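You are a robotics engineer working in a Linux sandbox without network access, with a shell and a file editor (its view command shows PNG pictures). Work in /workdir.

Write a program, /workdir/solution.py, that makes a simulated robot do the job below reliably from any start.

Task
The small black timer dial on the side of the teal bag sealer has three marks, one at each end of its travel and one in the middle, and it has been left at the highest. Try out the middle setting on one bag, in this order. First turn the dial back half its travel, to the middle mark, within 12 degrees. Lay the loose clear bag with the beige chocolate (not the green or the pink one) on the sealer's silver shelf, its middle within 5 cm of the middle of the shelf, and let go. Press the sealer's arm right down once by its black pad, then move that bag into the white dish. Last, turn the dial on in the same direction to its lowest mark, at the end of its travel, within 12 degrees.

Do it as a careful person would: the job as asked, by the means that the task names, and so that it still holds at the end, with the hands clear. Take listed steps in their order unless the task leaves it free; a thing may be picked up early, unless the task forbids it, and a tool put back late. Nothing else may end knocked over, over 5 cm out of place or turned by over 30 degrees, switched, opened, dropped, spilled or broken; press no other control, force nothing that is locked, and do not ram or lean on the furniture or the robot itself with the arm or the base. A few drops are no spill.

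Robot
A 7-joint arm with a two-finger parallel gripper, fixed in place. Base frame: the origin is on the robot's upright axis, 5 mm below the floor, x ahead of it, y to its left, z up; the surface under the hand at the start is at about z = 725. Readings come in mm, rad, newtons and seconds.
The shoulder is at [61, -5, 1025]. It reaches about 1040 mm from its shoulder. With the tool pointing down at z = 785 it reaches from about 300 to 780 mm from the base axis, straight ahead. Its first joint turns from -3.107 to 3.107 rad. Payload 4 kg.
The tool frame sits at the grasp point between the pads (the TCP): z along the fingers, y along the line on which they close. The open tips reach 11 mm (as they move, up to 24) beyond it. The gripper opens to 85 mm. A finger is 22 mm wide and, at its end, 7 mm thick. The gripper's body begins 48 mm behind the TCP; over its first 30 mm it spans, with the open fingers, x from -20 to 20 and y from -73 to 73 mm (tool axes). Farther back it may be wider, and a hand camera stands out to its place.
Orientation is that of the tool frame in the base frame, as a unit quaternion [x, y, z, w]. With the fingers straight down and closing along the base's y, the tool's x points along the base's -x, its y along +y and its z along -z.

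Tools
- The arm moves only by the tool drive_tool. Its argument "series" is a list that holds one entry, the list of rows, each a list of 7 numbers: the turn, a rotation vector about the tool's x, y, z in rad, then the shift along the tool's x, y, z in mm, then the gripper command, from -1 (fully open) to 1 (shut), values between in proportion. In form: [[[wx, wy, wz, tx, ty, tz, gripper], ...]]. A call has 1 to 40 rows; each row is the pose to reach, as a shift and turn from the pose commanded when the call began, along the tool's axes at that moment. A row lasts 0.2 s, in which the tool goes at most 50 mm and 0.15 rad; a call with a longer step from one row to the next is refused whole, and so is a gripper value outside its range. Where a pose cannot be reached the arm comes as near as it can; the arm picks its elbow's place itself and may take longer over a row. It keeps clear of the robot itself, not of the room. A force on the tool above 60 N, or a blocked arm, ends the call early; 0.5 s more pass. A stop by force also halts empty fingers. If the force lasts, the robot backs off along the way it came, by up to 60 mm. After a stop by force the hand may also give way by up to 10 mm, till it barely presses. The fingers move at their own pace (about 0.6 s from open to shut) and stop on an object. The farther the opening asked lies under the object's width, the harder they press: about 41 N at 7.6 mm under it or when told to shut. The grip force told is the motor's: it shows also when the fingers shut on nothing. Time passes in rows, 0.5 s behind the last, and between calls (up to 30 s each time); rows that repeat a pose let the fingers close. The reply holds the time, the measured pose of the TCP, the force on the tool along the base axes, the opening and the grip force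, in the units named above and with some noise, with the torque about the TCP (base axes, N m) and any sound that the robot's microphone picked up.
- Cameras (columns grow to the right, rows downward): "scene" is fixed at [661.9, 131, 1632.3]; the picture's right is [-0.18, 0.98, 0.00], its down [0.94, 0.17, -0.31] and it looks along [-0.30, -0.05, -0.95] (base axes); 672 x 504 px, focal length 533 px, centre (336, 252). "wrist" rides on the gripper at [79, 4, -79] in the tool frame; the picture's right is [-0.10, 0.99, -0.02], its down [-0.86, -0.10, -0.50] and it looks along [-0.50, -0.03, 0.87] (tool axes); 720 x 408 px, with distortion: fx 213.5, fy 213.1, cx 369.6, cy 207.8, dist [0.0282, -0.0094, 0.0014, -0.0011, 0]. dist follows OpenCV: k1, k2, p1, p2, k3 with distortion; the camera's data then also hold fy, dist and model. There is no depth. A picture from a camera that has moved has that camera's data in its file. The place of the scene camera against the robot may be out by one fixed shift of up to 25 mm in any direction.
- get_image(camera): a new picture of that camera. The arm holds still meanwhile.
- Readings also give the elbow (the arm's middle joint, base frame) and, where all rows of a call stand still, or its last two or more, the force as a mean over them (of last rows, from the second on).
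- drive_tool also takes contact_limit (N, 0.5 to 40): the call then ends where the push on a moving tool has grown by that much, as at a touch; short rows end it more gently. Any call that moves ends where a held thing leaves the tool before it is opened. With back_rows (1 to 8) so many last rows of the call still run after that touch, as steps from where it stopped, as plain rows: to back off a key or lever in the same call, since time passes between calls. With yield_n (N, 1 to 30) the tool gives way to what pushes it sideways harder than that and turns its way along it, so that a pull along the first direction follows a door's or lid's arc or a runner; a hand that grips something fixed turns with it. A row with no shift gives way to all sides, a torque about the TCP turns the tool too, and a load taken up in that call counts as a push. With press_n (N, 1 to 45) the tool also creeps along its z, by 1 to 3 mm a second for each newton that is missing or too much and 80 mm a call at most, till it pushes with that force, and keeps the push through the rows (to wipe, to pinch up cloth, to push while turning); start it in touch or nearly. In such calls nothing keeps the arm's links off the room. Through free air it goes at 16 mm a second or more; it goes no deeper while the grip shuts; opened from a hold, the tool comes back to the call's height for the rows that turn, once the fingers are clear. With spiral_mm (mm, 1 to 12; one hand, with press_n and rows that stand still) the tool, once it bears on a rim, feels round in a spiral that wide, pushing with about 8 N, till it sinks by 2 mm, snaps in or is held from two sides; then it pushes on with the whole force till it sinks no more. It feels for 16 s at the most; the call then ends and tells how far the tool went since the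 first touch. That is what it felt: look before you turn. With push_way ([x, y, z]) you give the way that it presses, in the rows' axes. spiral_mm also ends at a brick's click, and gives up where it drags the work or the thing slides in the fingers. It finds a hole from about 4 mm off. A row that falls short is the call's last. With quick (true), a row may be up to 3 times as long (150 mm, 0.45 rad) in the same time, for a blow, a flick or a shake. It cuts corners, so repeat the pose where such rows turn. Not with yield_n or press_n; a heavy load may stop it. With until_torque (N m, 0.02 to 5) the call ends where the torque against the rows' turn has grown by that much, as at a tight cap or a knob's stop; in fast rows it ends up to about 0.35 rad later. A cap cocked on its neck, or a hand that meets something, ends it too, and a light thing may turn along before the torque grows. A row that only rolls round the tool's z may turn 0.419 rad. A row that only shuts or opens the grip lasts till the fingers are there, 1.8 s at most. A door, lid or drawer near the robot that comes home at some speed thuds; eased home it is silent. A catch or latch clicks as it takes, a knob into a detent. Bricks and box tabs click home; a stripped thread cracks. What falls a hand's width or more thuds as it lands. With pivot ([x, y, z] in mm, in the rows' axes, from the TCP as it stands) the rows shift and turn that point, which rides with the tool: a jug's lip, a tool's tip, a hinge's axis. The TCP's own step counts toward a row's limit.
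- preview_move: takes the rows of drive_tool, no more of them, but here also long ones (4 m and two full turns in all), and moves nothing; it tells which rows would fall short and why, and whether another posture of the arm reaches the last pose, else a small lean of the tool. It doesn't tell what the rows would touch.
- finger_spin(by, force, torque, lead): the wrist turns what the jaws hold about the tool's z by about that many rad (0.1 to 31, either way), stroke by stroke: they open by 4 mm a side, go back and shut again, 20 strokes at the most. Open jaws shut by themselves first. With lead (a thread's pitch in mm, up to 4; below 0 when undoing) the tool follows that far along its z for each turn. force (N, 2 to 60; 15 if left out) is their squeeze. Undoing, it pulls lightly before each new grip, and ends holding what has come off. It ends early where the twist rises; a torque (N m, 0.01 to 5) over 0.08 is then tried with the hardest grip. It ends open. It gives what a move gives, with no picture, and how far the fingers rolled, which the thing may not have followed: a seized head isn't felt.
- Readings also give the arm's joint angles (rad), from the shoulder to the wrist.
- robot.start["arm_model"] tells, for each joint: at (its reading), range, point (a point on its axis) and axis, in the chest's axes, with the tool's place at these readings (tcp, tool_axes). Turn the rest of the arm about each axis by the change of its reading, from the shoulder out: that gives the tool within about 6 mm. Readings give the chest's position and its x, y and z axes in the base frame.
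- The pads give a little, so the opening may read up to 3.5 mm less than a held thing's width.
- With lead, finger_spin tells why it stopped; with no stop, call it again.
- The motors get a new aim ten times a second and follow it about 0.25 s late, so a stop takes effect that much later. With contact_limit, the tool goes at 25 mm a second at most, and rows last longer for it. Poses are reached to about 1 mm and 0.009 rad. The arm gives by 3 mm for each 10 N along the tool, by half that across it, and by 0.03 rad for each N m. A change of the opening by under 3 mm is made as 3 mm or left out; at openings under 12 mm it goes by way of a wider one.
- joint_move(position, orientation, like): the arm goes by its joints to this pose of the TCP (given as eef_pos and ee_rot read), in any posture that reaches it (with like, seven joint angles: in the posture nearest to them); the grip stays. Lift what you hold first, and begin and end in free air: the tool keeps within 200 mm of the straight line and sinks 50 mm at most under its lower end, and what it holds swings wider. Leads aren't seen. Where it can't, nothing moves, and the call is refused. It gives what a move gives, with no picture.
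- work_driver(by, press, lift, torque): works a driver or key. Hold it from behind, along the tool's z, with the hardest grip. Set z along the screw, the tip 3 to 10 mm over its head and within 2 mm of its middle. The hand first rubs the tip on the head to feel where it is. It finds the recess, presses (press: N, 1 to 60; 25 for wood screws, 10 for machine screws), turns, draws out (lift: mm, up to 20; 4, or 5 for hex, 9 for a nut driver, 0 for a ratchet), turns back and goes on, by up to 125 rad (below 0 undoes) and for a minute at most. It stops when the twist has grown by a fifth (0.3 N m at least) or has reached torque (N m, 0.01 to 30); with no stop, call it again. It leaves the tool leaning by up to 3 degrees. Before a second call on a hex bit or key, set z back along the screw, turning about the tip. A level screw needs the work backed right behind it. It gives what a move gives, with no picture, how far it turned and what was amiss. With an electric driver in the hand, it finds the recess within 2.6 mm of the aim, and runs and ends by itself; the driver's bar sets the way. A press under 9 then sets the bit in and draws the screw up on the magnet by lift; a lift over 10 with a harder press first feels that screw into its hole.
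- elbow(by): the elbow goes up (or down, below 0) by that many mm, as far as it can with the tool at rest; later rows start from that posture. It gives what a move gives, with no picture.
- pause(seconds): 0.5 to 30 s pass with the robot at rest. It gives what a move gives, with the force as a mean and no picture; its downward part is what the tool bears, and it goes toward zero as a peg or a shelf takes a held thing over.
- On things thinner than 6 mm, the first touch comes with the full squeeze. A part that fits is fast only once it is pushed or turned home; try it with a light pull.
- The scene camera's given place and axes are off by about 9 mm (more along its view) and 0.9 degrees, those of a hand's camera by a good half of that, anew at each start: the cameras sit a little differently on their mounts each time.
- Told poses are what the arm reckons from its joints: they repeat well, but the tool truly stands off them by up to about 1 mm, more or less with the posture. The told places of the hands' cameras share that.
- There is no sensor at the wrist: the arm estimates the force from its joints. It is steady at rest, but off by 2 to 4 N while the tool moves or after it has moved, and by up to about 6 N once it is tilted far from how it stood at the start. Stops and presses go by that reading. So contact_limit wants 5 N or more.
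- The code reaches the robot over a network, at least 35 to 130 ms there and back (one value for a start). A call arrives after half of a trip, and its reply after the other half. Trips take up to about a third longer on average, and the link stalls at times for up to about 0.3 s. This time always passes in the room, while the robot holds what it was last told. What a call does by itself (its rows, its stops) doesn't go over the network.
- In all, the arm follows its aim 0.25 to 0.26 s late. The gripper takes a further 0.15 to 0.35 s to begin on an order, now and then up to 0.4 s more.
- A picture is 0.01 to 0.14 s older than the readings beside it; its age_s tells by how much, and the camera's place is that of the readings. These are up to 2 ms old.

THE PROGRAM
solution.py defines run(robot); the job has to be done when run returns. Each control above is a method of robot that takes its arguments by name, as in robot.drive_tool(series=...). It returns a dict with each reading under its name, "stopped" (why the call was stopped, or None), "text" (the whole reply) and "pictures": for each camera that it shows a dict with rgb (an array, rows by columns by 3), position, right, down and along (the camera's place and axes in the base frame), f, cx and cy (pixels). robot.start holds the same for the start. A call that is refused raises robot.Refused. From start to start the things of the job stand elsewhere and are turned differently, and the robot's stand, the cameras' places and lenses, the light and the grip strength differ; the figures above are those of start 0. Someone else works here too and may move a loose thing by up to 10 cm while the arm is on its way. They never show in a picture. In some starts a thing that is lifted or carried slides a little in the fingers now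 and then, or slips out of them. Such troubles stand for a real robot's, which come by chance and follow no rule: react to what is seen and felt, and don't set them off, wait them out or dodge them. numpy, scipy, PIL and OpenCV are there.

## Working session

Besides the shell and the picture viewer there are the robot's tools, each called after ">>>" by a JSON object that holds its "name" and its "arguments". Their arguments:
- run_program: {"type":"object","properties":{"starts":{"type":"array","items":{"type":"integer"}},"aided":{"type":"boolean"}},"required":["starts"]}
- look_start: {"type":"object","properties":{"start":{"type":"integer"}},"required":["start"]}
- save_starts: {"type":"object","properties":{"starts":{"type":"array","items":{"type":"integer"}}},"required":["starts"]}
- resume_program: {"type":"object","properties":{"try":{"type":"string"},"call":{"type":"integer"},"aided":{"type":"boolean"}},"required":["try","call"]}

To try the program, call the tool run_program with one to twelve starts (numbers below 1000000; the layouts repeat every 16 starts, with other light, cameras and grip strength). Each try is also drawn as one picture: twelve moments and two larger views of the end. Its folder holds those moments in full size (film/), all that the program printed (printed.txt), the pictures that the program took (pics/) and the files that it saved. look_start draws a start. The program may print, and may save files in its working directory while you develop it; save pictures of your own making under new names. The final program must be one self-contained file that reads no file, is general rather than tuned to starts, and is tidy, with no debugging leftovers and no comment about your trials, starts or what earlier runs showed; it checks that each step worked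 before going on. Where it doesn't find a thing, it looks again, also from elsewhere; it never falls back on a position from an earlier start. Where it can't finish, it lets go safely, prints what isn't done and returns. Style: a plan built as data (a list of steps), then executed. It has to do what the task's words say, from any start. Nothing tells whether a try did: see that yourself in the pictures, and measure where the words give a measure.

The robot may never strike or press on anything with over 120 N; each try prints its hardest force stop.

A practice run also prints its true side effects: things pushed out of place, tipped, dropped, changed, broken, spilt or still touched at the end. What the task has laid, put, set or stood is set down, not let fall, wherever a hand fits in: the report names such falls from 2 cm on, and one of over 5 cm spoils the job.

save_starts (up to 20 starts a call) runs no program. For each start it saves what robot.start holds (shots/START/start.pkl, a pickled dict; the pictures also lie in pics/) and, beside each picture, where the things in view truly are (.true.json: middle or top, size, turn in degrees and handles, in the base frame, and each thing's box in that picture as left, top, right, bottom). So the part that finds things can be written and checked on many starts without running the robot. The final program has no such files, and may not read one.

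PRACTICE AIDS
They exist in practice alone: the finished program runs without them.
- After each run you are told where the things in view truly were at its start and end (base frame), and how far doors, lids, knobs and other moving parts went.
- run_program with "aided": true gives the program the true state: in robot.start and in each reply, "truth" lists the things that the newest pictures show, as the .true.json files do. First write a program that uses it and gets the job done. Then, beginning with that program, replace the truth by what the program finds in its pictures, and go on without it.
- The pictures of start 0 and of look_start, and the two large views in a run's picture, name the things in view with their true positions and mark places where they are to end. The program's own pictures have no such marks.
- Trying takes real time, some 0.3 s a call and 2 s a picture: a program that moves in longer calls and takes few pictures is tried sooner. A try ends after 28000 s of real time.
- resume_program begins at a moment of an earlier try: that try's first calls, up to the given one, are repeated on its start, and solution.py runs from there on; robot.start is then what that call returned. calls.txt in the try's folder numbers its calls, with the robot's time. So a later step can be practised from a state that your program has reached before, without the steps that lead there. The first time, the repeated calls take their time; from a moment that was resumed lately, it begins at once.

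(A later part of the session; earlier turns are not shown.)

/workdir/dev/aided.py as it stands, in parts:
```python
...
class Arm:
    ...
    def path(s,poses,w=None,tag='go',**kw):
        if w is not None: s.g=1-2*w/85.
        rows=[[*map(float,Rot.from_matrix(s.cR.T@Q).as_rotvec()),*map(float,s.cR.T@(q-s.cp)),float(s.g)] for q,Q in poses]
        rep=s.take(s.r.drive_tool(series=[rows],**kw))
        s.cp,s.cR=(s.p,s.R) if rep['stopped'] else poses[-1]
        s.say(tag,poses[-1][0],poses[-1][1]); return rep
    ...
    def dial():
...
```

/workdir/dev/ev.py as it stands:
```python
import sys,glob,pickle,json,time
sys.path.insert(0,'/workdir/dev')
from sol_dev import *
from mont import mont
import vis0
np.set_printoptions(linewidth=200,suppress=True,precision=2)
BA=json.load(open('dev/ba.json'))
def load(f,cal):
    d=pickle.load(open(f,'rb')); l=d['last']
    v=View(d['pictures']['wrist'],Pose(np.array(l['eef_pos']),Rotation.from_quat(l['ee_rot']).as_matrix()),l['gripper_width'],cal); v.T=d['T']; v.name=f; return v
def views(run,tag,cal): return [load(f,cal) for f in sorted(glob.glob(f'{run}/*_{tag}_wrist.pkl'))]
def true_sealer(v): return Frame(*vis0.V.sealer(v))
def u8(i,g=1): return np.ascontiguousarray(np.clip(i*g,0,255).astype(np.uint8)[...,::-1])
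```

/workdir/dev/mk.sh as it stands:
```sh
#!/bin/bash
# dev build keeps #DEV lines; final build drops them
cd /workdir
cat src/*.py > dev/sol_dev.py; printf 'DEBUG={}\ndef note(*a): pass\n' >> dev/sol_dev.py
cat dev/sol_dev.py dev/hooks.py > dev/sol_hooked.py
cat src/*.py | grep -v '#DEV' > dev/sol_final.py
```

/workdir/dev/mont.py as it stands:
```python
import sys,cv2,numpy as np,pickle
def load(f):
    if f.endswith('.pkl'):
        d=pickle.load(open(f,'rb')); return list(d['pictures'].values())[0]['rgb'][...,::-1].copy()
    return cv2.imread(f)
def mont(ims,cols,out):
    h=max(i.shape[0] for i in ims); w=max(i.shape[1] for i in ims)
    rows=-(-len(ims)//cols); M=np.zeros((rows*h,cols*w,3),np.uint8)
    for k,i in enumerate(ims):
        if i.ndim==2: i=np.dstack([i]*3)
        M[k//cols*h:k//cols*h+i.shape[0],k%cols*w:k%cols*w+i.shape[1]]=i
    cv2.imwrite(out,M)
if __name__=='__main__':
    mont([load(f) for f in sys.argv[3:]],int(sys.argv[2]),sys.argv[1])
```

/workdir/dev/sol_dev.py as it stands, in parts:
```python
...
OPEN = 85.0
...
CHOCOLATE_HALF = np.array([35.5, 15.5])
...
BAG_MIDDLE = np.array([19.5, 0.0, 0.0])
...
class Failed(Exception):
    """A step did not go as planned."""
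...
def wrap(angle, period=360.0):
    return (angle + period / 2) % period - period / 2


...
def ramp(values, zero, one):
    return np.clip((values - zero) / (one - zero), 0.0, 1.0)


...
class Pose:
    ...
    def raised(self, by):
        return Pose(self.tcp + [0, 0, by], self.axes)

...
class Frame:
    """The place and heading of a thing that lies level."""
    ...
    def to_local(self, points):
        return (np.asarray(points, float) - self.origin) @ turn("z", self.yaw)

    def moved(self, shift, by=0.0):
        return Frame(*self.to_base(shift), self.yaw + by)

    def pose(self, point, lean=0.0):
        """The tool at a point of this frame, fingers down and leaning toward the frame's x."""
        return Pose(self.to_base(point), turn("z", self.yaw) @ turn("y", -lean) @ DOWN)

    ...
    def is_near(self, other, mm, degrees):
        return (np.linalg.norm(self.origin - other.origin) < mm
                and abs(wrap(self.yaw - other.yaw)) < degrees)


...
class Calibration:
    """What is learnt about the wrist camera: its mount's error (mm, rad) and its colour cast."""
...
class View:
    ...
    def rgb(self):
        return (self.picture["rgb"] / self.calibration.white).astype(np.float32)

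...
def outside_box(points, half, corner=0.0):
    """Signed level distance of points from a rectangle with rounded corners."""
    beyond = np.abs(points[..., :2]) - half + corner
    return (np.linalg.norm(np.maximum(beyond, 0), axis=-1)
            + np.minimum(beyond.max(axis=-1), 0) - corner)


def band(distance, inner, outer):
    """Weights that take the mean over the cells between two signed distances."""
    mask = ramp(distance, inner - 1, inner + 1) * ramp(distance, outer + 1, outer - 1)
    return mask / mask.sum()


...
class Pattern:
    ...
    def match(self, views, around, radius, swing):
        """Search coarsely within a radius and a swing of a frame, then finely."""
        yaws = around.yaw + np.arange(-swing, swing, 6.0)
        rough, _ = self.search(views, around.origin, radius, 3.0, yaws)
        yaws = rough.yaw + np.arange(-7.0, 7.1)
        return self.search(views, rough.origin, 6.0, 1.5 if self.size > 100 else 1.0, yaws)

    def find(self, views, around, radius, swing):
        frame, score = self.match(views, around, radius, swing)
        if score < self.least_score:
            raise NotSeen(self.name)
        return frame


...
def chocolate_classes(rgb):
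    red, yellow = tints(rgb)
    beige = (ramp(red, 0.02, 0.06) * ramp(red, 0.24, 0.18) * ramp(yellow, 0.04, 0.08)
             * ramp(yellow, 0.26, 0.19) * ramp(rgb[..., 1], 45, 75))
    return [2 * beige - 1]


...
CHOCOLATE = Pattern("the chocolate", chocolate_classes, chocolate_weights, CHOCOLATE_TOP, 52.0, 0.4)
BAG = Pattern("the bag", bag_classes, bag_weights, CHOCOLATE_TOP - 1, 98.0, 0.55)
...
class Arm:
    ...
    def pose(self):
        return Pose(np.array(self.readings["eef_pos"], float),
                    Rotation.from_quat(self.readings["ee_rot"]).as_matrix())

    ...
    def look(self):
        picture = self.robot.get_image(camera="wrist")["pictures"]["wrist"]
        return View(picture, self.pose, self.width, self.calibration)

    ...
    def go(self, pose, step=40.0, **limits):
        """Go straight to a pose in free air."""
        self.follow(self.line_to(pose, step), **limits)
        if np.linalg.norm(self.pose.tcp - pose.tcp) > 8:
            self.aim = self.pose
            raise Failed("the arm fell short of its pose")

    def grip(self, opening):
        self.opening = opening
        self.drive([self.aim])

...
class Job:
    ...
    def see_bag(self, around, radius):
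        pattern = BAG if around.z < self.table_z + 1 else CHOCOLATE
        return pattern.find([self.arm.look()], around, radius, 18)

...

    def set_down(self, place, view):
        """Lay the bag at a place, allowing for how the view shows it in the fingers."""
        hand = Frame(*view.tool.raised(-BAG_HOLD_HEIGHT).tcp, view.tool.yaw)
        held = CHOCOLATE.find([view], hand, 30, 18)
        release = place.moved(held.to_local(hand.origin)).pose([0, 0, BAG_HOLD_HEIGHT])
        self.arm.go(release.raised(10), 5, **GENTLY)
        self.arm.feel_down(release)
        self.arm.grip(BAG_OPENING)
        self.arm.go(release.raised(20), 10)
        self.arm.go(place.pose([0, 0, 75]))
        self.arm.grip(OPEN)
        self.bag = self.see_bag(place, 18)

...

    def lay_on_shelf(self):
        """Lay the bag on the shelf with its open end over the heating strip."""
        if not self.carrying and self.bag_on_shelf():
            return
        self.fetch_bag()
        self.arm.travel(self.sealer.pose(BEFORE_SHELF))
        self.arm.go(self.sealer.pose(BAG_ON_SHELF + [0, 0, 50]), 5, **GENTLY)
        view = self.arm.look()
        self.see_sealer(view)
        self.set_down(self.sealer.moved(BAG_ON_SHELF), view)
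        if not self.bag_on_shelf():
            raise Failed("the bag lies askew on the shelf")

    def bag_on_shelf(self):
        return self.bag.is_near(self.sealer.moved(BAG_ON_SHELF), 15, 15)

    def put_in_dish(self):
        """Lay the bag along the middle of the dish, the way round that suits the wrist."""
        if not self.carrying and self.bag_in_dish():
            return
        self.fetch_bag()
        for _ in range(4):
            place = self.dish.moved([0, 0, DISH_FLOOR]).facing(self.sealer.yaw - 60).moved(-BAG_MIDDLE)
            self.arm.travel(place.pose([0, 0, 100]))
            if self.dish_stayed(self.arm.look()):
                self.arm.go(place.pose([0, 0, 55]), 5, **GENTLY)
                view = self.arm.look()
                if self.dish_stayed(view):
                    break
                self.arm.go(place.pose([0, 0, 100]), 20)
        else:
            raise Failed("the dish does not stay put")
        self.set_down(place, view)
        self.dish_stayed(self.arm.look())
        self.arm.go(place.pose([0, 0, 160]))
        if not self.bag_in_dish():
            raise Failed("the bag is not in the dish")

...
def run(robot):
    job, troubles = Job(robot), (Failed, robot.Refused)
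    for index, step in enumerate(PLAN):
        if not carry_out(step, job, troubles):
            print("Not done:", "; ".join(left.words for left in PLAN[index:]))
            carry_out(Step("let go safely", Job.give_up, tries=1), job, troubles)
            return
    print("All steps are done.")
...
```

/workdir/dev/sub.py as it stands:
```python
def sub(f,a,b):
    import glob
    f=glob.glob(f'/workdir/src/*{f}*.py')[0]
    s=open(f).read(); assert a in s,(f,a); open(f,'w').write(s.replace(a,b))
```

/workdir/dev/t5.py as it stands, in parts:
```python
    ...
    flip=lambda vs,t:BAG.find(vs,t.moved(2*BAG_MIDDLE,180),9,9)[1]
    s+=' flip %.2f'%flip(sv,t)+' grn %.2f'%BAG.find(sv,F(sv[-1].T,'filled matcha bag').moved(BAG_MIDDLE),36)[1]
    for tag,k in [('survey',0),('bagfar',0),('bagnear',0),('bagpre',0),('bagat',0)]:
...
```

```bash
cd /workdir && cat > dev/summ.py <<'EOF'
import sys,re,glob
for pat in sys.argv[1:]:
  for d in sorted(glob.glob(f'/workdir/runs/{pat}*')):
    L=open(d+'/log.txt').read().split('\n'); cur=''; S={}
    def add(k,v): S.setdefault(k,[]).append(float(v))
    for l in L:
        w=l.split()
        if l.startswith('PIC'): cur=w[1][3:-10]
        elif l.startswith('   fit'): add('fit_'+cur[:3],w[1])
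        elif l.startswith('   the dish'): add('dish_'+cur[:3],w[2])
        elif l.startswith('   the bag'): add('bag_'+cur[:3],w[2])
        elif l.startswith('   the choc') and cur not in('survey','calibrate'): add('ch_'+cur[:3],w[2])
        elif l.startswith('   dial'): add('dial',w[1]); add('ds',w[3])
        elif l.startswith('   touch'): add('touch',w[1])
        elif l.startswith('   pressed'): add('pr',w[1])
        elif l.startswith('   outline'): add('ol',w[1])
    f=lambda k,v: ','.join('%g'%x for x in v) if k in('dial','touch','ol') else '%g'%min(v)
    print(d.split('/')[-1][9:],' '.join(f"{k}={f(k,v)}" for k,v in S.items()).replace('0.','.'))
EOF
python3 dev/summ.py 010; cat > dev/lg.sh <<'EOF'
#!/bin/bash
# lg.sh run from-pattern lines
sed 's/  */ /g; s/, / /g; s/ timer dial.*//; s/ q \[[^]]*\]//; s/_wrist.pkl//' /workdir/runs/$1/log.txt | awk "/$2/{f=1} f" | head -$3 | cut -c1-170
EOF
chmod +x dev/lg.sh; dev/lg.sh 010_start7 fetch_bag 48 | grep -v "^survey\|back_off"; echo; dev/lg.sh 010_start15 fetch_bag 18; dev/lg.sh 010_start15 press_home 12
```

```text
1 dish_sur=.88 fit_sur=.18 fit_cal=.88 dish_cal=.95 bag_cal=.93 ol=.19,0 fit_tur=.85 dial=53,24,2,2,-23,-49 ds=79 bag_see=.89 touch=.2,.8,.5,.9 fit_lay=.72 ch_lay=.52 ch_see=.85 fit_pre=.87 ch_pre=.83 pr=1.8 dish_put=.49 ch_put=.55
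11 dish_sur=.86 fit_sur=.17 fit_cal=.88 dish_cal=.95 bag_cal=.92 ol=.11,.03 fit_tur=.81 dial=45,25,2,3,-22,-49 ds=66 bag_see=.71 touch=-.4,.3,-.3,.3 fit_lay=.7 ch_lay=.53 ch_see=.85 fit_pre=.87 ch_pre=.84 pr=1.7 dish_put=.51 ch_put=.56
13 dish_sur=.86 fit_sur=.09 fit_cal=.9 dish_cal=.93 bag_cal=.95 ol=.21,.04 fit_tur=.84 dial=49,24,0,3,-24,-47 ds=84 bag_see=.87 touch=-.6,.1,-.5,-.2 fit_lay=.66 ch_lay=.53 ch_see=.82 fit_pre=.87 ch_pre=.85 pr=.9 dish_put=.46 ch_put=.55
15 dish_sur=.86 fit_sur=.83 fit_cal=.86 dish_cal=.92 bag_cal=.89 ol=.11,.01,.12,.02 fit_tur=.77 dial=48,25,3,0,-23,-48 ds=53 bag_see=.89 touch=.1,-.1,.7,-0,1.2 bag_sur=.91 fit_lay=.7 ch_lay=.53 ch_see=.85 fit_pre=.82 ch_pre=.81 pr=1.9 dish_put=.48 ch_put=.54
2 dish_sur=.87 fit_sur=.05 fit_cal=.91 dish_cal=.93 bag_cal=.95 ol=.18,.03 fit_tur=.84 dial=52,25,-2,1,-24,-47 ds=68 bag_see=.86 touch=-.5,.2,-.6,0 fit_lay=.7 ch_lay=.52 ch_see=.82 fit_pre=.91 ch_pre=.83 pr=1.2 dish_put=.47 ch_put=.56
5 dish_sur=.93 fit_sur=.12 fit_cal=.89 dish_cal=.95 bag_cal=.95 ol=.3,.02 fit_tur=.83 dial=50,24,4,2,-23,-48 ds=70 bag_see=.86 touch=-.5,.2,-.4,0 fit_lay=.75 ch_lay=.42 ch_see=.73 fit_pre=.89 ch_pre=.81 pr=1.3 dish_put=.51 ch_put=.45
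7 dish_sur=.92 fit_sur=.81 fit_cal=.84 dish_cal=.93 bag_cal=.87 ol=.17,.02,.17,.03,.03,.18 fit_tur=.62 dial=51,27,0,-3,-25,-47 ds=71 bag_see=.42 bag_sur=.49 touch=-1.1,-.1,-.6,.3 fit_lay=.63 ch_lay=.52 ch_see=.83 fit_pre=.85 ch_pre=.85 pr=1.1 dish_put=.53 ch_put=.54
8 dish_sur=.94 fit_sur=.86 fit_cal=.89 dish_cal=.94 bag_cal=.96 ol=.21,.02 fit_tur=.86 dial=50,25,3,4,-23,-46 ds=89 bag_see=.84 touch=-.5,-0,-.6,-0 fit_lay=.73 ch_lay=.54 ch_see=.78 fit_pre=.89 ch_pre=.72 pr=.8 dish_put=.53 ch_put=.58
fetch_bag joint t 49.9 [309.9 359.4 858.2] F [0.1 0.4 2.4] w 32.3 0.0 bag [309.0 361.0 722.0] -34.0 0
PIC 09_see_bag bag [309.0 361.0 722.0] -34.0 0
 the bag 0.49 (293.0 373.0 718.9 -33.0) off [-1.9 1.1] 1
PIC 10_survey bag [309.0 361.0 722.0] -34.0 0
PIC 11_survey bag [309.0 361.0 722.0] -34.0 0
PIC 12_survey bag [309.0 361.0 722.0] -34.0 0
 fit 0.86 n 246 (719.6 27.6 718.9 2.0)
 the dish 0.93 (439.0 179.0 718.9 -44.0) off [ 9. -81.] -44
 the chocolate 0.13 (586.7 168.5 773.9 92.0) off [-41.8 5.5] 90
 the chocolate 0.10 (362.0 137.0 722.9 -44.0) off [-26.2 -83.7] 0
 the bag 0.90 (294.0 371.0 718.9 -34.0) off [-136. 111.] -34
 outline 0.17
 outline 0.03
fetch_bag joint t 69.8 [310.3 359.7 859.1] F [-0.6 -0.8 0.0] w 85.1 0.0 bag [309.0 361.0 722.0] -34.0 0
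PIC 13_see_bag bag [309.0 361.0 722.0] -34.0 0
 the bag 0.42 (293.0 372.0 718.9 -33.0) off [-1.4 0.3] 1
PIC 14_survey bag [309.0 361.0 722.0] -34.0 0
PIC 15_survey bag [309.0 361.0 722.0] -34.0 0
PIC 16_survey bag [309.0 361.0 722.0] -34.0 0
 fit 0.84 n 246 (719.9 27.6 718.9 2.1)
 the dish 0.93 (439.0 177.5 718.9 -44.0) off [ 9. -82.5] -44
 the chocolate 0.14 (587.8 162.3 773.9 -87.9) off [-41. -0.5] -90
 the chocolate 0.13 (496.0 203.5 722.9 -43.0) off [22.9 58.3] 1
 the bag 0.78 (327.0 349.0 718.9 146.0) off [-103. 89.] 146
 outline 0.03
 outline 0.18
fetch_bag joint t 88.3 [311.0 359.2 858.8] F [0.4 0.4 0.5] w 85.1 0.1 bag [309.0 361.0 722.0] -34.0 0
PIC 17_see_bag bag [309.0 361.0 722.0] -34.0 0
 the bag 0.71 (292.7 372.8 718.9 -33.0) off [-2.8 0.5] 1
pick_up drive t 89.7 [311.3 359.2 859.0] F [0.6 0.5 0.6] w 60.5 0.0 bag [309.0 361.0 722.0] -34.0 0
pick_up drive t 91.2 [292.6 372.7 777.7] F [0.3 -0.3 0.7] w 60.5 0.1 bag [309.0 361.0 722.0] -34.0 0
pick_up drive t 93.0 [293.0 373.7 749.3] F [0.5 -0.6 1.8] w 60.5 0.0 bag [309.0 361.0 722.0] -34.0 0

fetch_bag joint t 52.3 [415.2 312.3 870.9] F [0.8 0.4 1.1] w 32.3 0.1 bag [416.0 311.0 734.0] 179.0 0
PIC 09_see_bag bag [416.0 311.0 734.0] 179.0 0
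 the bag 0.91 (437.0 312.0 731.0 179.0) off [-2. 0.] -1
pick_up drive t 54.0 [415.2 312.2 870.8] F [1.0 0.3 1.0] w 60.5 0.1 bag [416.0 311.0 734.0] 179.0 0
pick_up drive t 55.4 [437.5 311.7 790.0] F [-0.4 -0.8 0.8] w 60.5 0.1 bag [416.0 311.0 734.0] 179.0 0
pick_up drive t 57.2 [437.3 311.0 761.9] F [1.1 0.8 0.6] w 60.5 0.2 bag [416.0 311.0 734.0] 179.0 0
PIC 10_see_bag bag [416.0 311.0 734.0] 179.0 0
 the bag 0.89 (437.0 311.0 731.0 179.0) off [-0. 1.] 0
pick_up drive t 60.0 [437.3 311.2 749.9] F [-0.1 -0.2 1.5] w 60.5 0.1 stopped in row 10: the force on the tool changed b bag [416.0 311.0 734.0] 179.0 0
 touch 0.1
pick_up drive t 60.8 [437.3 310.9 752.2] F [-0.4 -1.1 0.1] w 60.5 0.0 bag [416.0 311.0 734.0] 179.0 0
pick_up drive t 62.0 [437.2 311.5 753.6] F [0.6 0.1 3.1] w 39.7 18.9 bag [417.0 311.0 734.0] 179.0 0
pick_up drive t 63.6 [437.5 310.8 763.3] F [0.8 -0.2 1.2] w 33.9 0.8 stopped in row 3: the held thing left the tool; th bag [416.0 304.0 738.0] 178.0 12
back_off pause t 64.7 [437.4 310.7 763.2] F [0.9 -0.3 1.0] w 33.9 0.0 bag [416.0 303.0 734.0] 179.0 0
back_off drive t 65.8 [437.4 310.7 763.3] F [1.2 -0.5 1.1] w 44.2 0.0 bag [416.0 303.0 734.0] 179.0 0
back_off drive t 67.8 [437.3 311.5 823.3] F [0.4 -0.5 -0.2] w 44.2 0.2 bag [416.0 303.0 734.0] 179.0 0
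back_off drive t 69.8 [396.8 311.3 991.1] F [-0.3 0.8 0.1] w 44.2 0.1 bag [416.0 303.0 734.0] 179.0 0
back_off drive t 71.2 [397.2 311.5 991.0] F [-0.5 0.5 0.8] w 84.8 0.0 bag [416.0 303.0 734.0] 179.0 0
press_home drive t 145.5 [726.7 169.6 860.0] F [-0.9 -1.3 9.8] w 0.0 30.9 heard: thud bag [664.0 68.0 789.0] -4.0 0
press_home drive t 146.3 [726.7 169.7 859.2] F [-3.2 -2.4 13.4] w 0.0 31.1 bag [664.0 68.0 789.0] -4.0 0
 pressed 1.9
press_arm pause t 150.9 [726.7 169.7 859.2] F [-3.3 -2.4 13.9] w 0.0 31.0 bag [664.0 68.0 789.0] -4.0 0
press_arm drive t 155.1 [724.9 146.9 940.6] F [2.0 -1.9 3.4] w 0.0 32.6 bag [664.0 68.0 789.0] -4.0 0
press_arm drive t 156.5 [723.0 131.2 981.8] F [0.1 -0.5 0.7] w 0.0 33.0 bag [664.0 68.0 789.0] -4.0 0
press_arm drive t 158.0 [592.9 134.3 1000.5] F [-0.4 -0.2 0.8] w 0.0 32.9 bag [664.0 68.0 789.0] -4.0 0
press_arm drive t 159.6 [593.1 134.2 1000.2] F [-0.6 -0.1 0.8] w 85.1 0.0 bag [664.0 68.0 789.0] -4.0 0
fetch_bag joint t 161.1 [569.0 76.0 921.0] F [0.0 -1.3 1.4] w 85.1 0.0 bag [664.0 68.0 789.0] -4.0 0
fetch_bag drive t 162.3 [643.1 69.6 860.6] F [-1.5 -0.3 0.0] w 85.1 0.0 bag [664.0 68.0 789.0] -4.0 0
PIC 19_see_bag bag [664.0 68.0 789.0] -4.0 0
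 the chocolate 0.86 (644.7 69.1 786.0 -4.1) off [1. 0.1] 0
```

```bash
cd /workdir && grep -o "bag \[[^]]*\] [-0-9.]* [0-9]*" runs/010_start5/log.txt | uniq | head -30 | tr -d ',' | sed 's/\.0//g; s/bag //' | tr '\n' ';'; echo; grep -h "pick_up drive.* w \(39\|4[01]\)" runs/010*/log.txt | awk 'NR%2' | sed 's/.*F/F/; s/ q .*//' | tr '\n' ';'; python3 dev/mont.py dev/m.png 2 runs/010_start7/{09,13,17}_*pkl runs/010_start2/24_*pkl runs/010_start5/{11,17}_*pkl
```

```text
[353 381 730] 172 0;[354 382 730] 172 0;[354 381 740] 172 0;[353 381 813] 172 0;[541 176 813] 4 0;[641 184 812] 4 0;[656 184 813] 4 0;[656 184 812] 4 0;[655 184 794] 4 0;[655 184 785] 4 0;[655 185 785] 4 0;[656 184 785] 4 2;[655 184 796] 4 2;[542 177 814] 4 2;[374 185 812] -83 2;[375 186 767] -83 2;[375 186 744] -83 2;[375 186 734] -83 2;[376 186 734] -83 0;
F [-0.6, 4.0, 4.5] w 39.6 17.5;F [-0.4, 1.6, 5.9] w 39.6 20.0;F [0.0, -1.1, 4.4] w 41.1 16.7;F [-1.3, 0.3, 4.6] w 41.1 17.3;F [1.9, -1.2, 5.2] w 39.6 23.8;F [1.8, -1.4, 3.3] w 39.6 23.3;F [0.6, 0.1, 3.1] w 39.7 18.9;F [-0.8, -0.3, 0.7] w 39.7 20.1;F [-1.0, 0.0, -0.8] w 39.7 19.2;F [-0.6, 0.4, 0.4] w 40.1 16.6;F [-1.4, -1.2, 0.4] w 40.1 16.1;F [-0.2, 1.1, 2.9] w 39.6 24.3;F [-0.1, 1.5, 1.7] w 39.2 23.5;F [0.0, 1.9, -0.3] w 40.0 22.1;F [0.7, -0.2, 0.0] w 40.0 22.2;F [0.7, 0.7, -1.8] w 40.3 20.0;F [-0.2, 0.2, -1.6] w 40.3 20.9;
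```

View /workdir/dev/m.png

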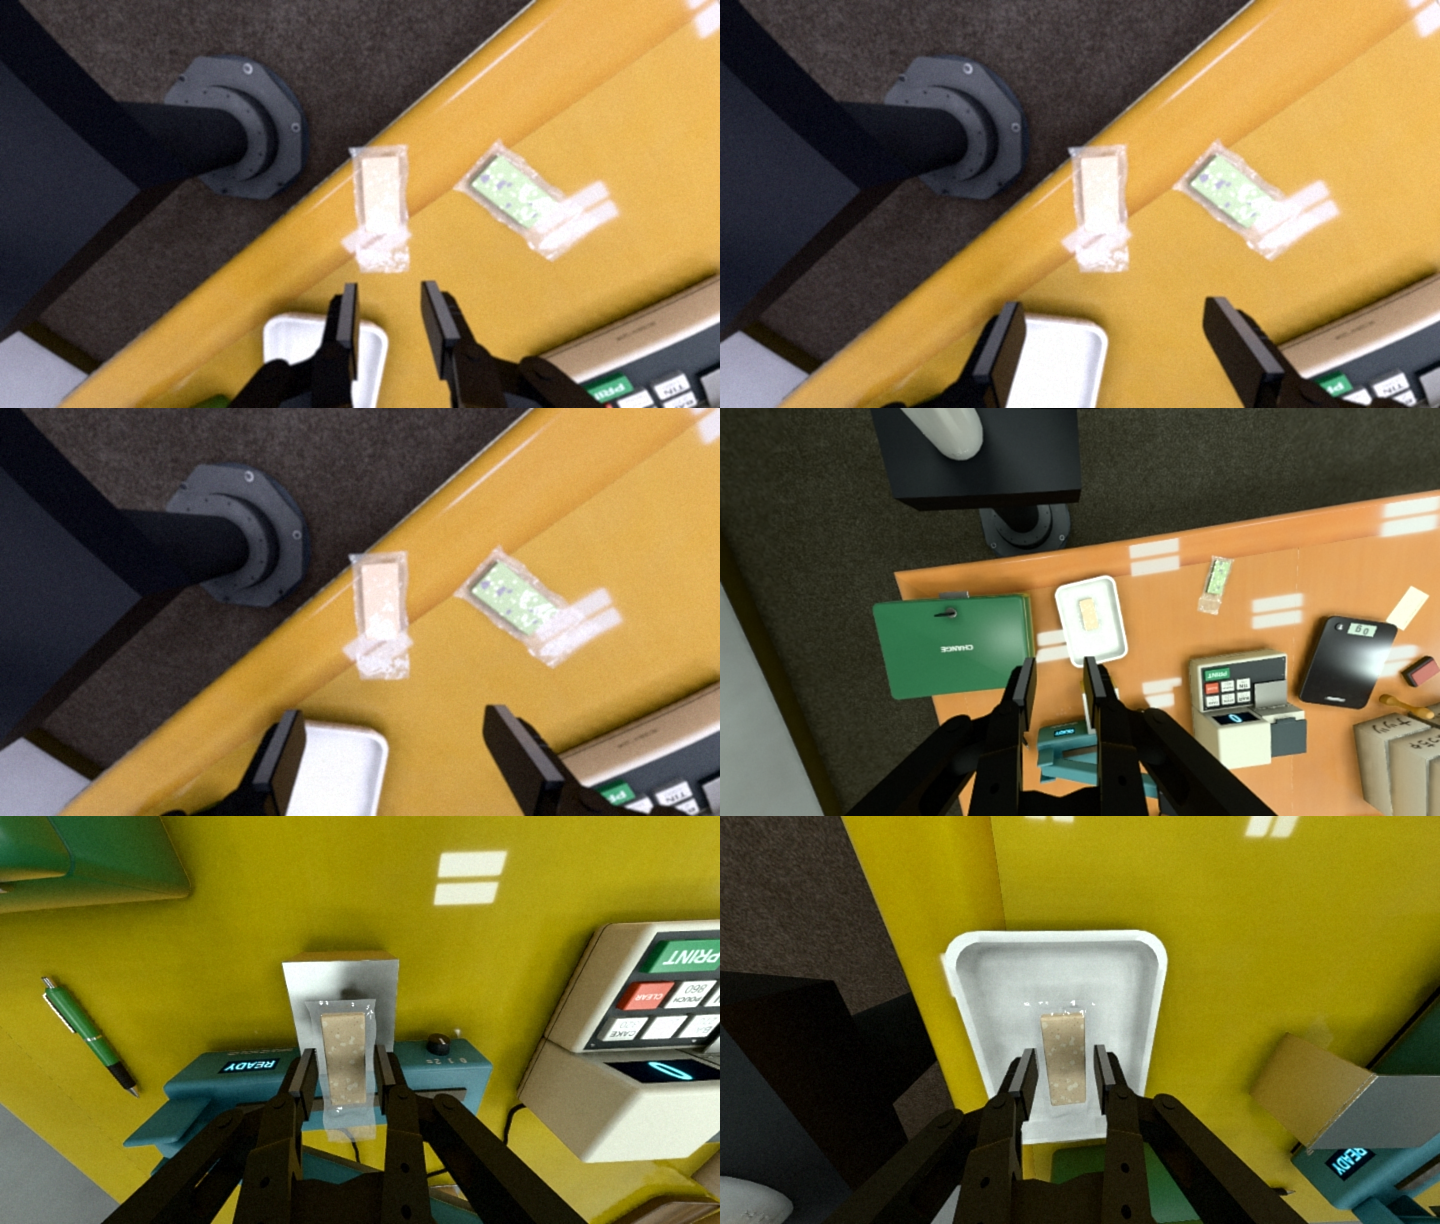

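```bash
cd /workdir && ls runs/004_start2/3* ; python3 - <<'EOF'
import sys; sys.path.insert(0,'dev')
from mont import *
import glob
a=load(glob.glob('runs/004_start2/32_*')[0]); b=load(glob.glob('runs/004_start2/31_*')[0])
c=[load(f) for f in sorted(glob.glob('runs/010_start2/*survey*'))]
print(len(c))
z=lambda i:cv2.resize(i[100:304,180:540],None,fx=2,fy=2,interpolation=cv2.INTER_CUBIC)
mont([z(a),z(b),c[1],c[7]]+c[13:14]+[load(sorted(glob.glob('runs/010_start13/*survey*'))[7])],2,'dev/m.png')
EOF
```

```text
runs/004_start2/30_sealed_wrist.pkl
runs/004_start2/31_dishpre_wrist.pkl
runs/004_start2/32_dish_wrist.pkl
runs/004_start2/33_dialview_wrist.pkl
runs/004_start2/34_dialpre_wrist.pkl
runs/004_start2/35_dialat_wrist.pkl
runs/004_start2/36_dialat_scene.pkl
runs/004_start2/37_dialgrip_wrist.pkl
runs/004_start2/38_dialturned_wrist.pkl
runs/004_start2/39_dialturned_scene.pkl
18
```

View /workdir/dev/m.png

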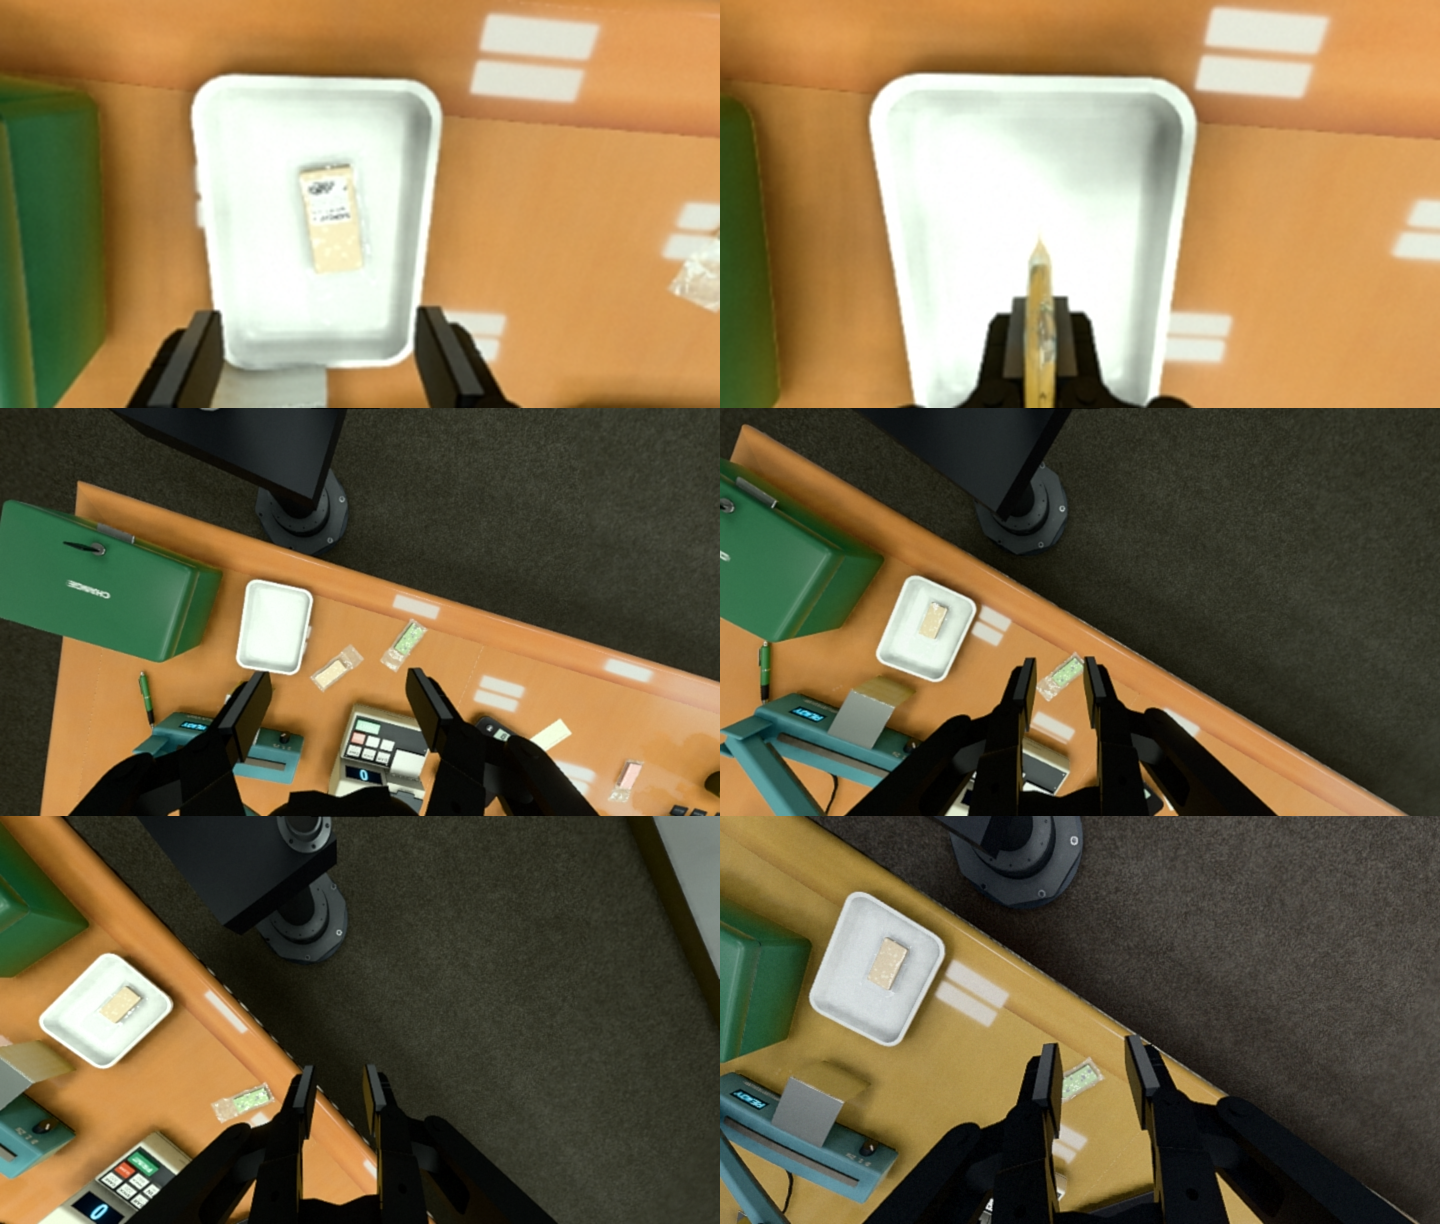

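```bash
cd /workdir/dev && python3 - <<'EOF'
from sub import sub
sub('view','''        return (self.picture["rgb"] / self.calibration.white).astype(np.float32)
''','''        """The picture without its colour cast; what is burnt out stays white."""
        raw = np.float32(self.picture["rgb"])
        burnt = ramp(raw.min(axis=2, keepdims=True), 235, 250)
        return np.float32(raw * (burnt + (1 - burnt) / self.calibration.white))
''')
sub('head','BAG_MIDDLE = ','LABEL_MIDDLE, LABEL_HALF = np.array([-13.0, 0.0, 0.0]), np.array([18.0, 12.0])\nBAG_MIDDLE = ')
sub('dish','''def band(distance, inner, outer):
    """Weights that take the mean over the cells between two signed distances."""
    mask = ramp(distance, inner - 1, inner + 1) * ramp(distance, outer + 1, outer - 1)
''','''def band(distance, inner, outer, trust=1.0):
    """Weights that take the mean over the cells between two signed distances."""
    mask = trust * ramp(distance, inner - 1, inner + 1) * ramp(distance, outer + 1, outer - 1)
''')
sub('dish','''    beige = (ramp(red, 0.02, 0.06) * ramp(red, 0.24, 0.18) * ramp(yellow, 0.04, 0.08)
             * ramp(yellow, 0.26, 0.19) * ramp(rgb[..., 1], 45, 75))
    return [2 * beige - 1]


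def chocolate_weights(points):
    out = outside_box(points, CHOCOLATE_HALF)
    return [(band(out, -99, 0) + band(out, -4, 0) - band(out, 0, 5) - band(out, 0, 12)) / 4]
''','''    bleached = ramp(rgb[..., 1], 205, 240)
    beige = (ramp(red + 0.05 * bleached, 0.02, 0.06) * ramp(red, 0.3, 0.22)
             * ramp(yellow + 0.02 * bleached, 0.04, 0.08) * ramp(yellow, 0.34, 0.25)
             * ramp(rgb[..., 1], 45, 75))
    return [2 * beige - 1]


def off_label(points):
    """Little trust where a bag that lies on its face shows its label."""
    return np.where(outside_box(points - LABEL_MIDDLE, LABEL_HALF) < 0, 0.2, 1.0)


def chocolate_weights(points):
    out, trust = outside_box(points, CHOCOLATE_HALF), off_label(points)
    inside = band(out, -99, 0, trust) + band(out, -4, 0, trust)
    return [(inside - band(out, 0, 5) - band(out, 0, 12)) / 4]
''')
sub('dish','''    """Beige; pale, as the film makes the table look, with glints left open; and lightness."""''','''    """Beige, pale (as the film makes the table look), lightness and green. Glints count as zero."""''')
sub('dish','''    return [chocolate_classes(rgb)[0] * (1 - glint), (2 * pale - 1) * (1 - glint), lightness]
''','''    green = ramp(red, -0.02, -0.06) * ramp(yellow, 0.04, 0.08) * ramp(yellow, 0.5, 0.4)
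    beige, = chocolate_classes(rgb)
    return [np.maximum(beige, glint - 1), (2 * pale - 1) * (1 - glint), lightness, green]
''')
sub('dish','''    return [0.25 * band(chocolate, -99, 0),''','''    return [0.25 * band(chocolate, -99, 0, off_label(points)),''')
sub('dish','''band(chocolate, 0, 4))]
''','''band(chocolate, 0, 4)),
            -2.0 * band(film, -99, -4)]
''')
sub('dish','''    least_score: float
''','')
sub('dish','''    def find(self, views, around, radius, swing):
        frame, score = self.match(views, around, radius, swing)
        if score < self.least_score:
''','''    def find(self, views, around, radius, swing):
        """The thing's frame. A single view, with its glints and hidden parts, may score less."""
        frame, score = self.match(views, around, radius, swing)
        if score < (0.3 if len(views) == 1 else 0.5):
''')
sub('dish',', 126.0, 0.42)',', 126.0)'); sub('dish',', 52.0, 0.4)',', 52.0)'); sub('dish',', 98.0, 0.55)',', 98.0)')
sub('job','''        heading = self.arm.pose.yaw
''','''        heading = self.arm.pose.yaw
        if not self.carrying:
            self.arm.grip(OPEN)
''')
sub('job','''        if not self.carrying:
            self.arm.grip(OPEN)

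    def recover''','''
    def recover''')
sub('job','''    def see_bag(self, around, radius):
        pattern = BAG if around.z < self.table_z + 1 else CHOCOLATE
        return pattern.find([self.arm.look()], around, radius, 18)
''','''    def see_bag(self, view, place, within):
        """Make sure that the bag lies at a place, and note just how."""
        pattern = BAG if place.z < self.table_z + 1 else CHOCOLATE
        self.bag = pattern.find([view], place, 36, 18)
        if not self.bag.is_near(place, within, within):
            raise Failed("the bag is not where it was expected")
''')
sub('job','self.bag = self.see_bag(self.bag, 18)','self.see_bag(self.arm.look(), self.bag, 15)')
sub('job','''        if not self.see_bag(self.bag, 9).is_near(self.bag, 10, 8):
            raise Failed("the bag has moved")
''','''        self.see_bag(self.arm.look(), self.bag, 10)
''')
sub('job','self.bag = self.see_bag(place, 18)','self.see_bag(self.arm.look(), place, 15)')
sub('job','''        if not self.bag_on_shelf():
            raise Failed("the bag lies askew on the shelf")
''','')
sub('job','self.bag = CHOCOLATE.find([view], self.bag, 9, 9)','self.see_bag(view, self.bag, 10)')
sub('job','self.arm.go(self.arm.aim.raised(2))','self.arm.go(self.arm.aim.raised(1))')
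EOF
cd ..; dev/mk.sh; cat >> dev/ev.py <<'EOF'
def run_views(run):
    fs=sorted(glob.glob(run+'/*_wrist.pkl'),key=lambda f:int(f.split('/')[-1].split('_')[0])); cal=Calibration(*pickle.load(open(fs[-1],'rb'))['cal'])
    vs=[load(f,cal) for f in fs]
    for v in vs: v.tag=v.name.split('/')[-1].split('_',1)[1][:-10]
    return vs
def TB(T,n='filled almond bag'):
    b=T[n]; return Frame(*(np.array(b['centre'])-[0,0,4]),b['yaw']+90).moved(-BAG_MIDDLE)
def err(r,t): f,s=r; e=t.to_local(f.origin); d=wrap(f.yaw-t.yaw); return ('%.2f'%s)+('' if np.hypot(*e[:2])<3.5 and abs(d)<3 else '(%.0f,%.0f,%.0f)'%(e[0],e[1],d))
EOF
cat > dev/t9.py <<'EOF'
from ev import *
from multiprocessing import Pool
def one(run):
    vs=run_views(run); z=true_sealer(vs[3]).z; sv=vs[:3]; T=sv[-1].T; t=TB(T)
    s=f"{run[14:]:5s} {err(BAG.match(sv,Frame(430,260,z),330,180),t)}"
    if 'filled matcha bag' in T: s+=' grn %.2f'%BAG.match(sv,TB(T,'filled matcha bag').moved(BAG_MIDDLE),36,180)[1]
    s+=' else %.2f %.2f'%(BAG.match(sv,Frame(430,t.y+400,z),330,180)[1],BAG.match(sv,Frame(430,t.y-400,z),330,180)[1])
    for v in vs:
        if v.tag in('see_bag','pick_up','set_down','press_arm','lay_on_shelf') or (v.tag=='put_in_dish' and v.tool.tcp[2]<z+70):
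            t=TB(v.T); P=BAG if t.z<z+2 else CHOCOLATE; s+=f" |{'T' if P is BAG else 'h' if v.opening<45 else 'c'}{err(P.match([v],t,36,18),t)}"
    return s.replace('0.','.')
if __name__=='__main__':
    cv2.setNumThreads(1)
    for s in Pool(4).map(one,[r for p in sys.argv[1:] for r in sorted(glob.glob(f'runs/{p}*'))]): print(s)
EOF
nproc; time python3 dev/t9.py 009_start4 010
```

```text
2
4     .93 grn .35 else .35 .29 |T.90 |T.77 |h.51 |c.88 |c.85 |c.87 |c.87 |h.53 |c.87
1     .94 grn .33 else .33 .51 |T.94 |T.90 |h.49 |c.86 |c.83 |c.88 |c.85 |h.52(-3,-2,0) |c.86
11    .91 grn .34 else .50 .23 |T.72 |T.72 |h.51 |c.86 |c.83 |c.86 |c.85 |h.53 |c.85
13    .94 grn .36 else .36 .26 |T.90 |T.88 |h.49 |c.88 |c.85 |c.86 |c.86 |h.52 |c.87
15    .90 grn .33 else .33 .24 |T.91 |T.90 |T.92 |T.90 |h.50 |c.84 |c.79 |c.85 |c.83 |h.53(-2,4,0) |c.85
2     .95 grn .34 else .50 .27 |T.94 |T.87 |h.50 |c.86 |c.82 |c.86 |c.85 |h.54 |c.84
5     .95 grn .24 else .50 .23 |T.96 |T.90 |h.48 |c.85 |c.81 |c.84 |c.84 |h.51 |c.85
7     .88 grn .36 else .35 .26 |T.64 |T.60 |T.71 |T.89 |h.48 |c.87 |c.84 |c.87 |c.86 |h.51(-1,4,0) |c.81
8     .96 grn .34 else .54 .26 |T.95 |T.84 |h.50 |c.84 |c.81 |c.85 |c.83 |h.55 |c.81
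real	0m17.171s
user	0m30.880s
sys	0m0.415s
```

```bash
cd /workdir && sed -i 's/if len(views) == 1 else 0.5)/if len(views) == 1 else 0.6)/' src/40_dish.py && dev/mk.sh && cp dev/sol_hooked.py solution.py; df -h /workdir | tail -1; du -sh runs
```

```text
/dev/vda        252G  2.8G   79G   4% /
1.4G	runs
```

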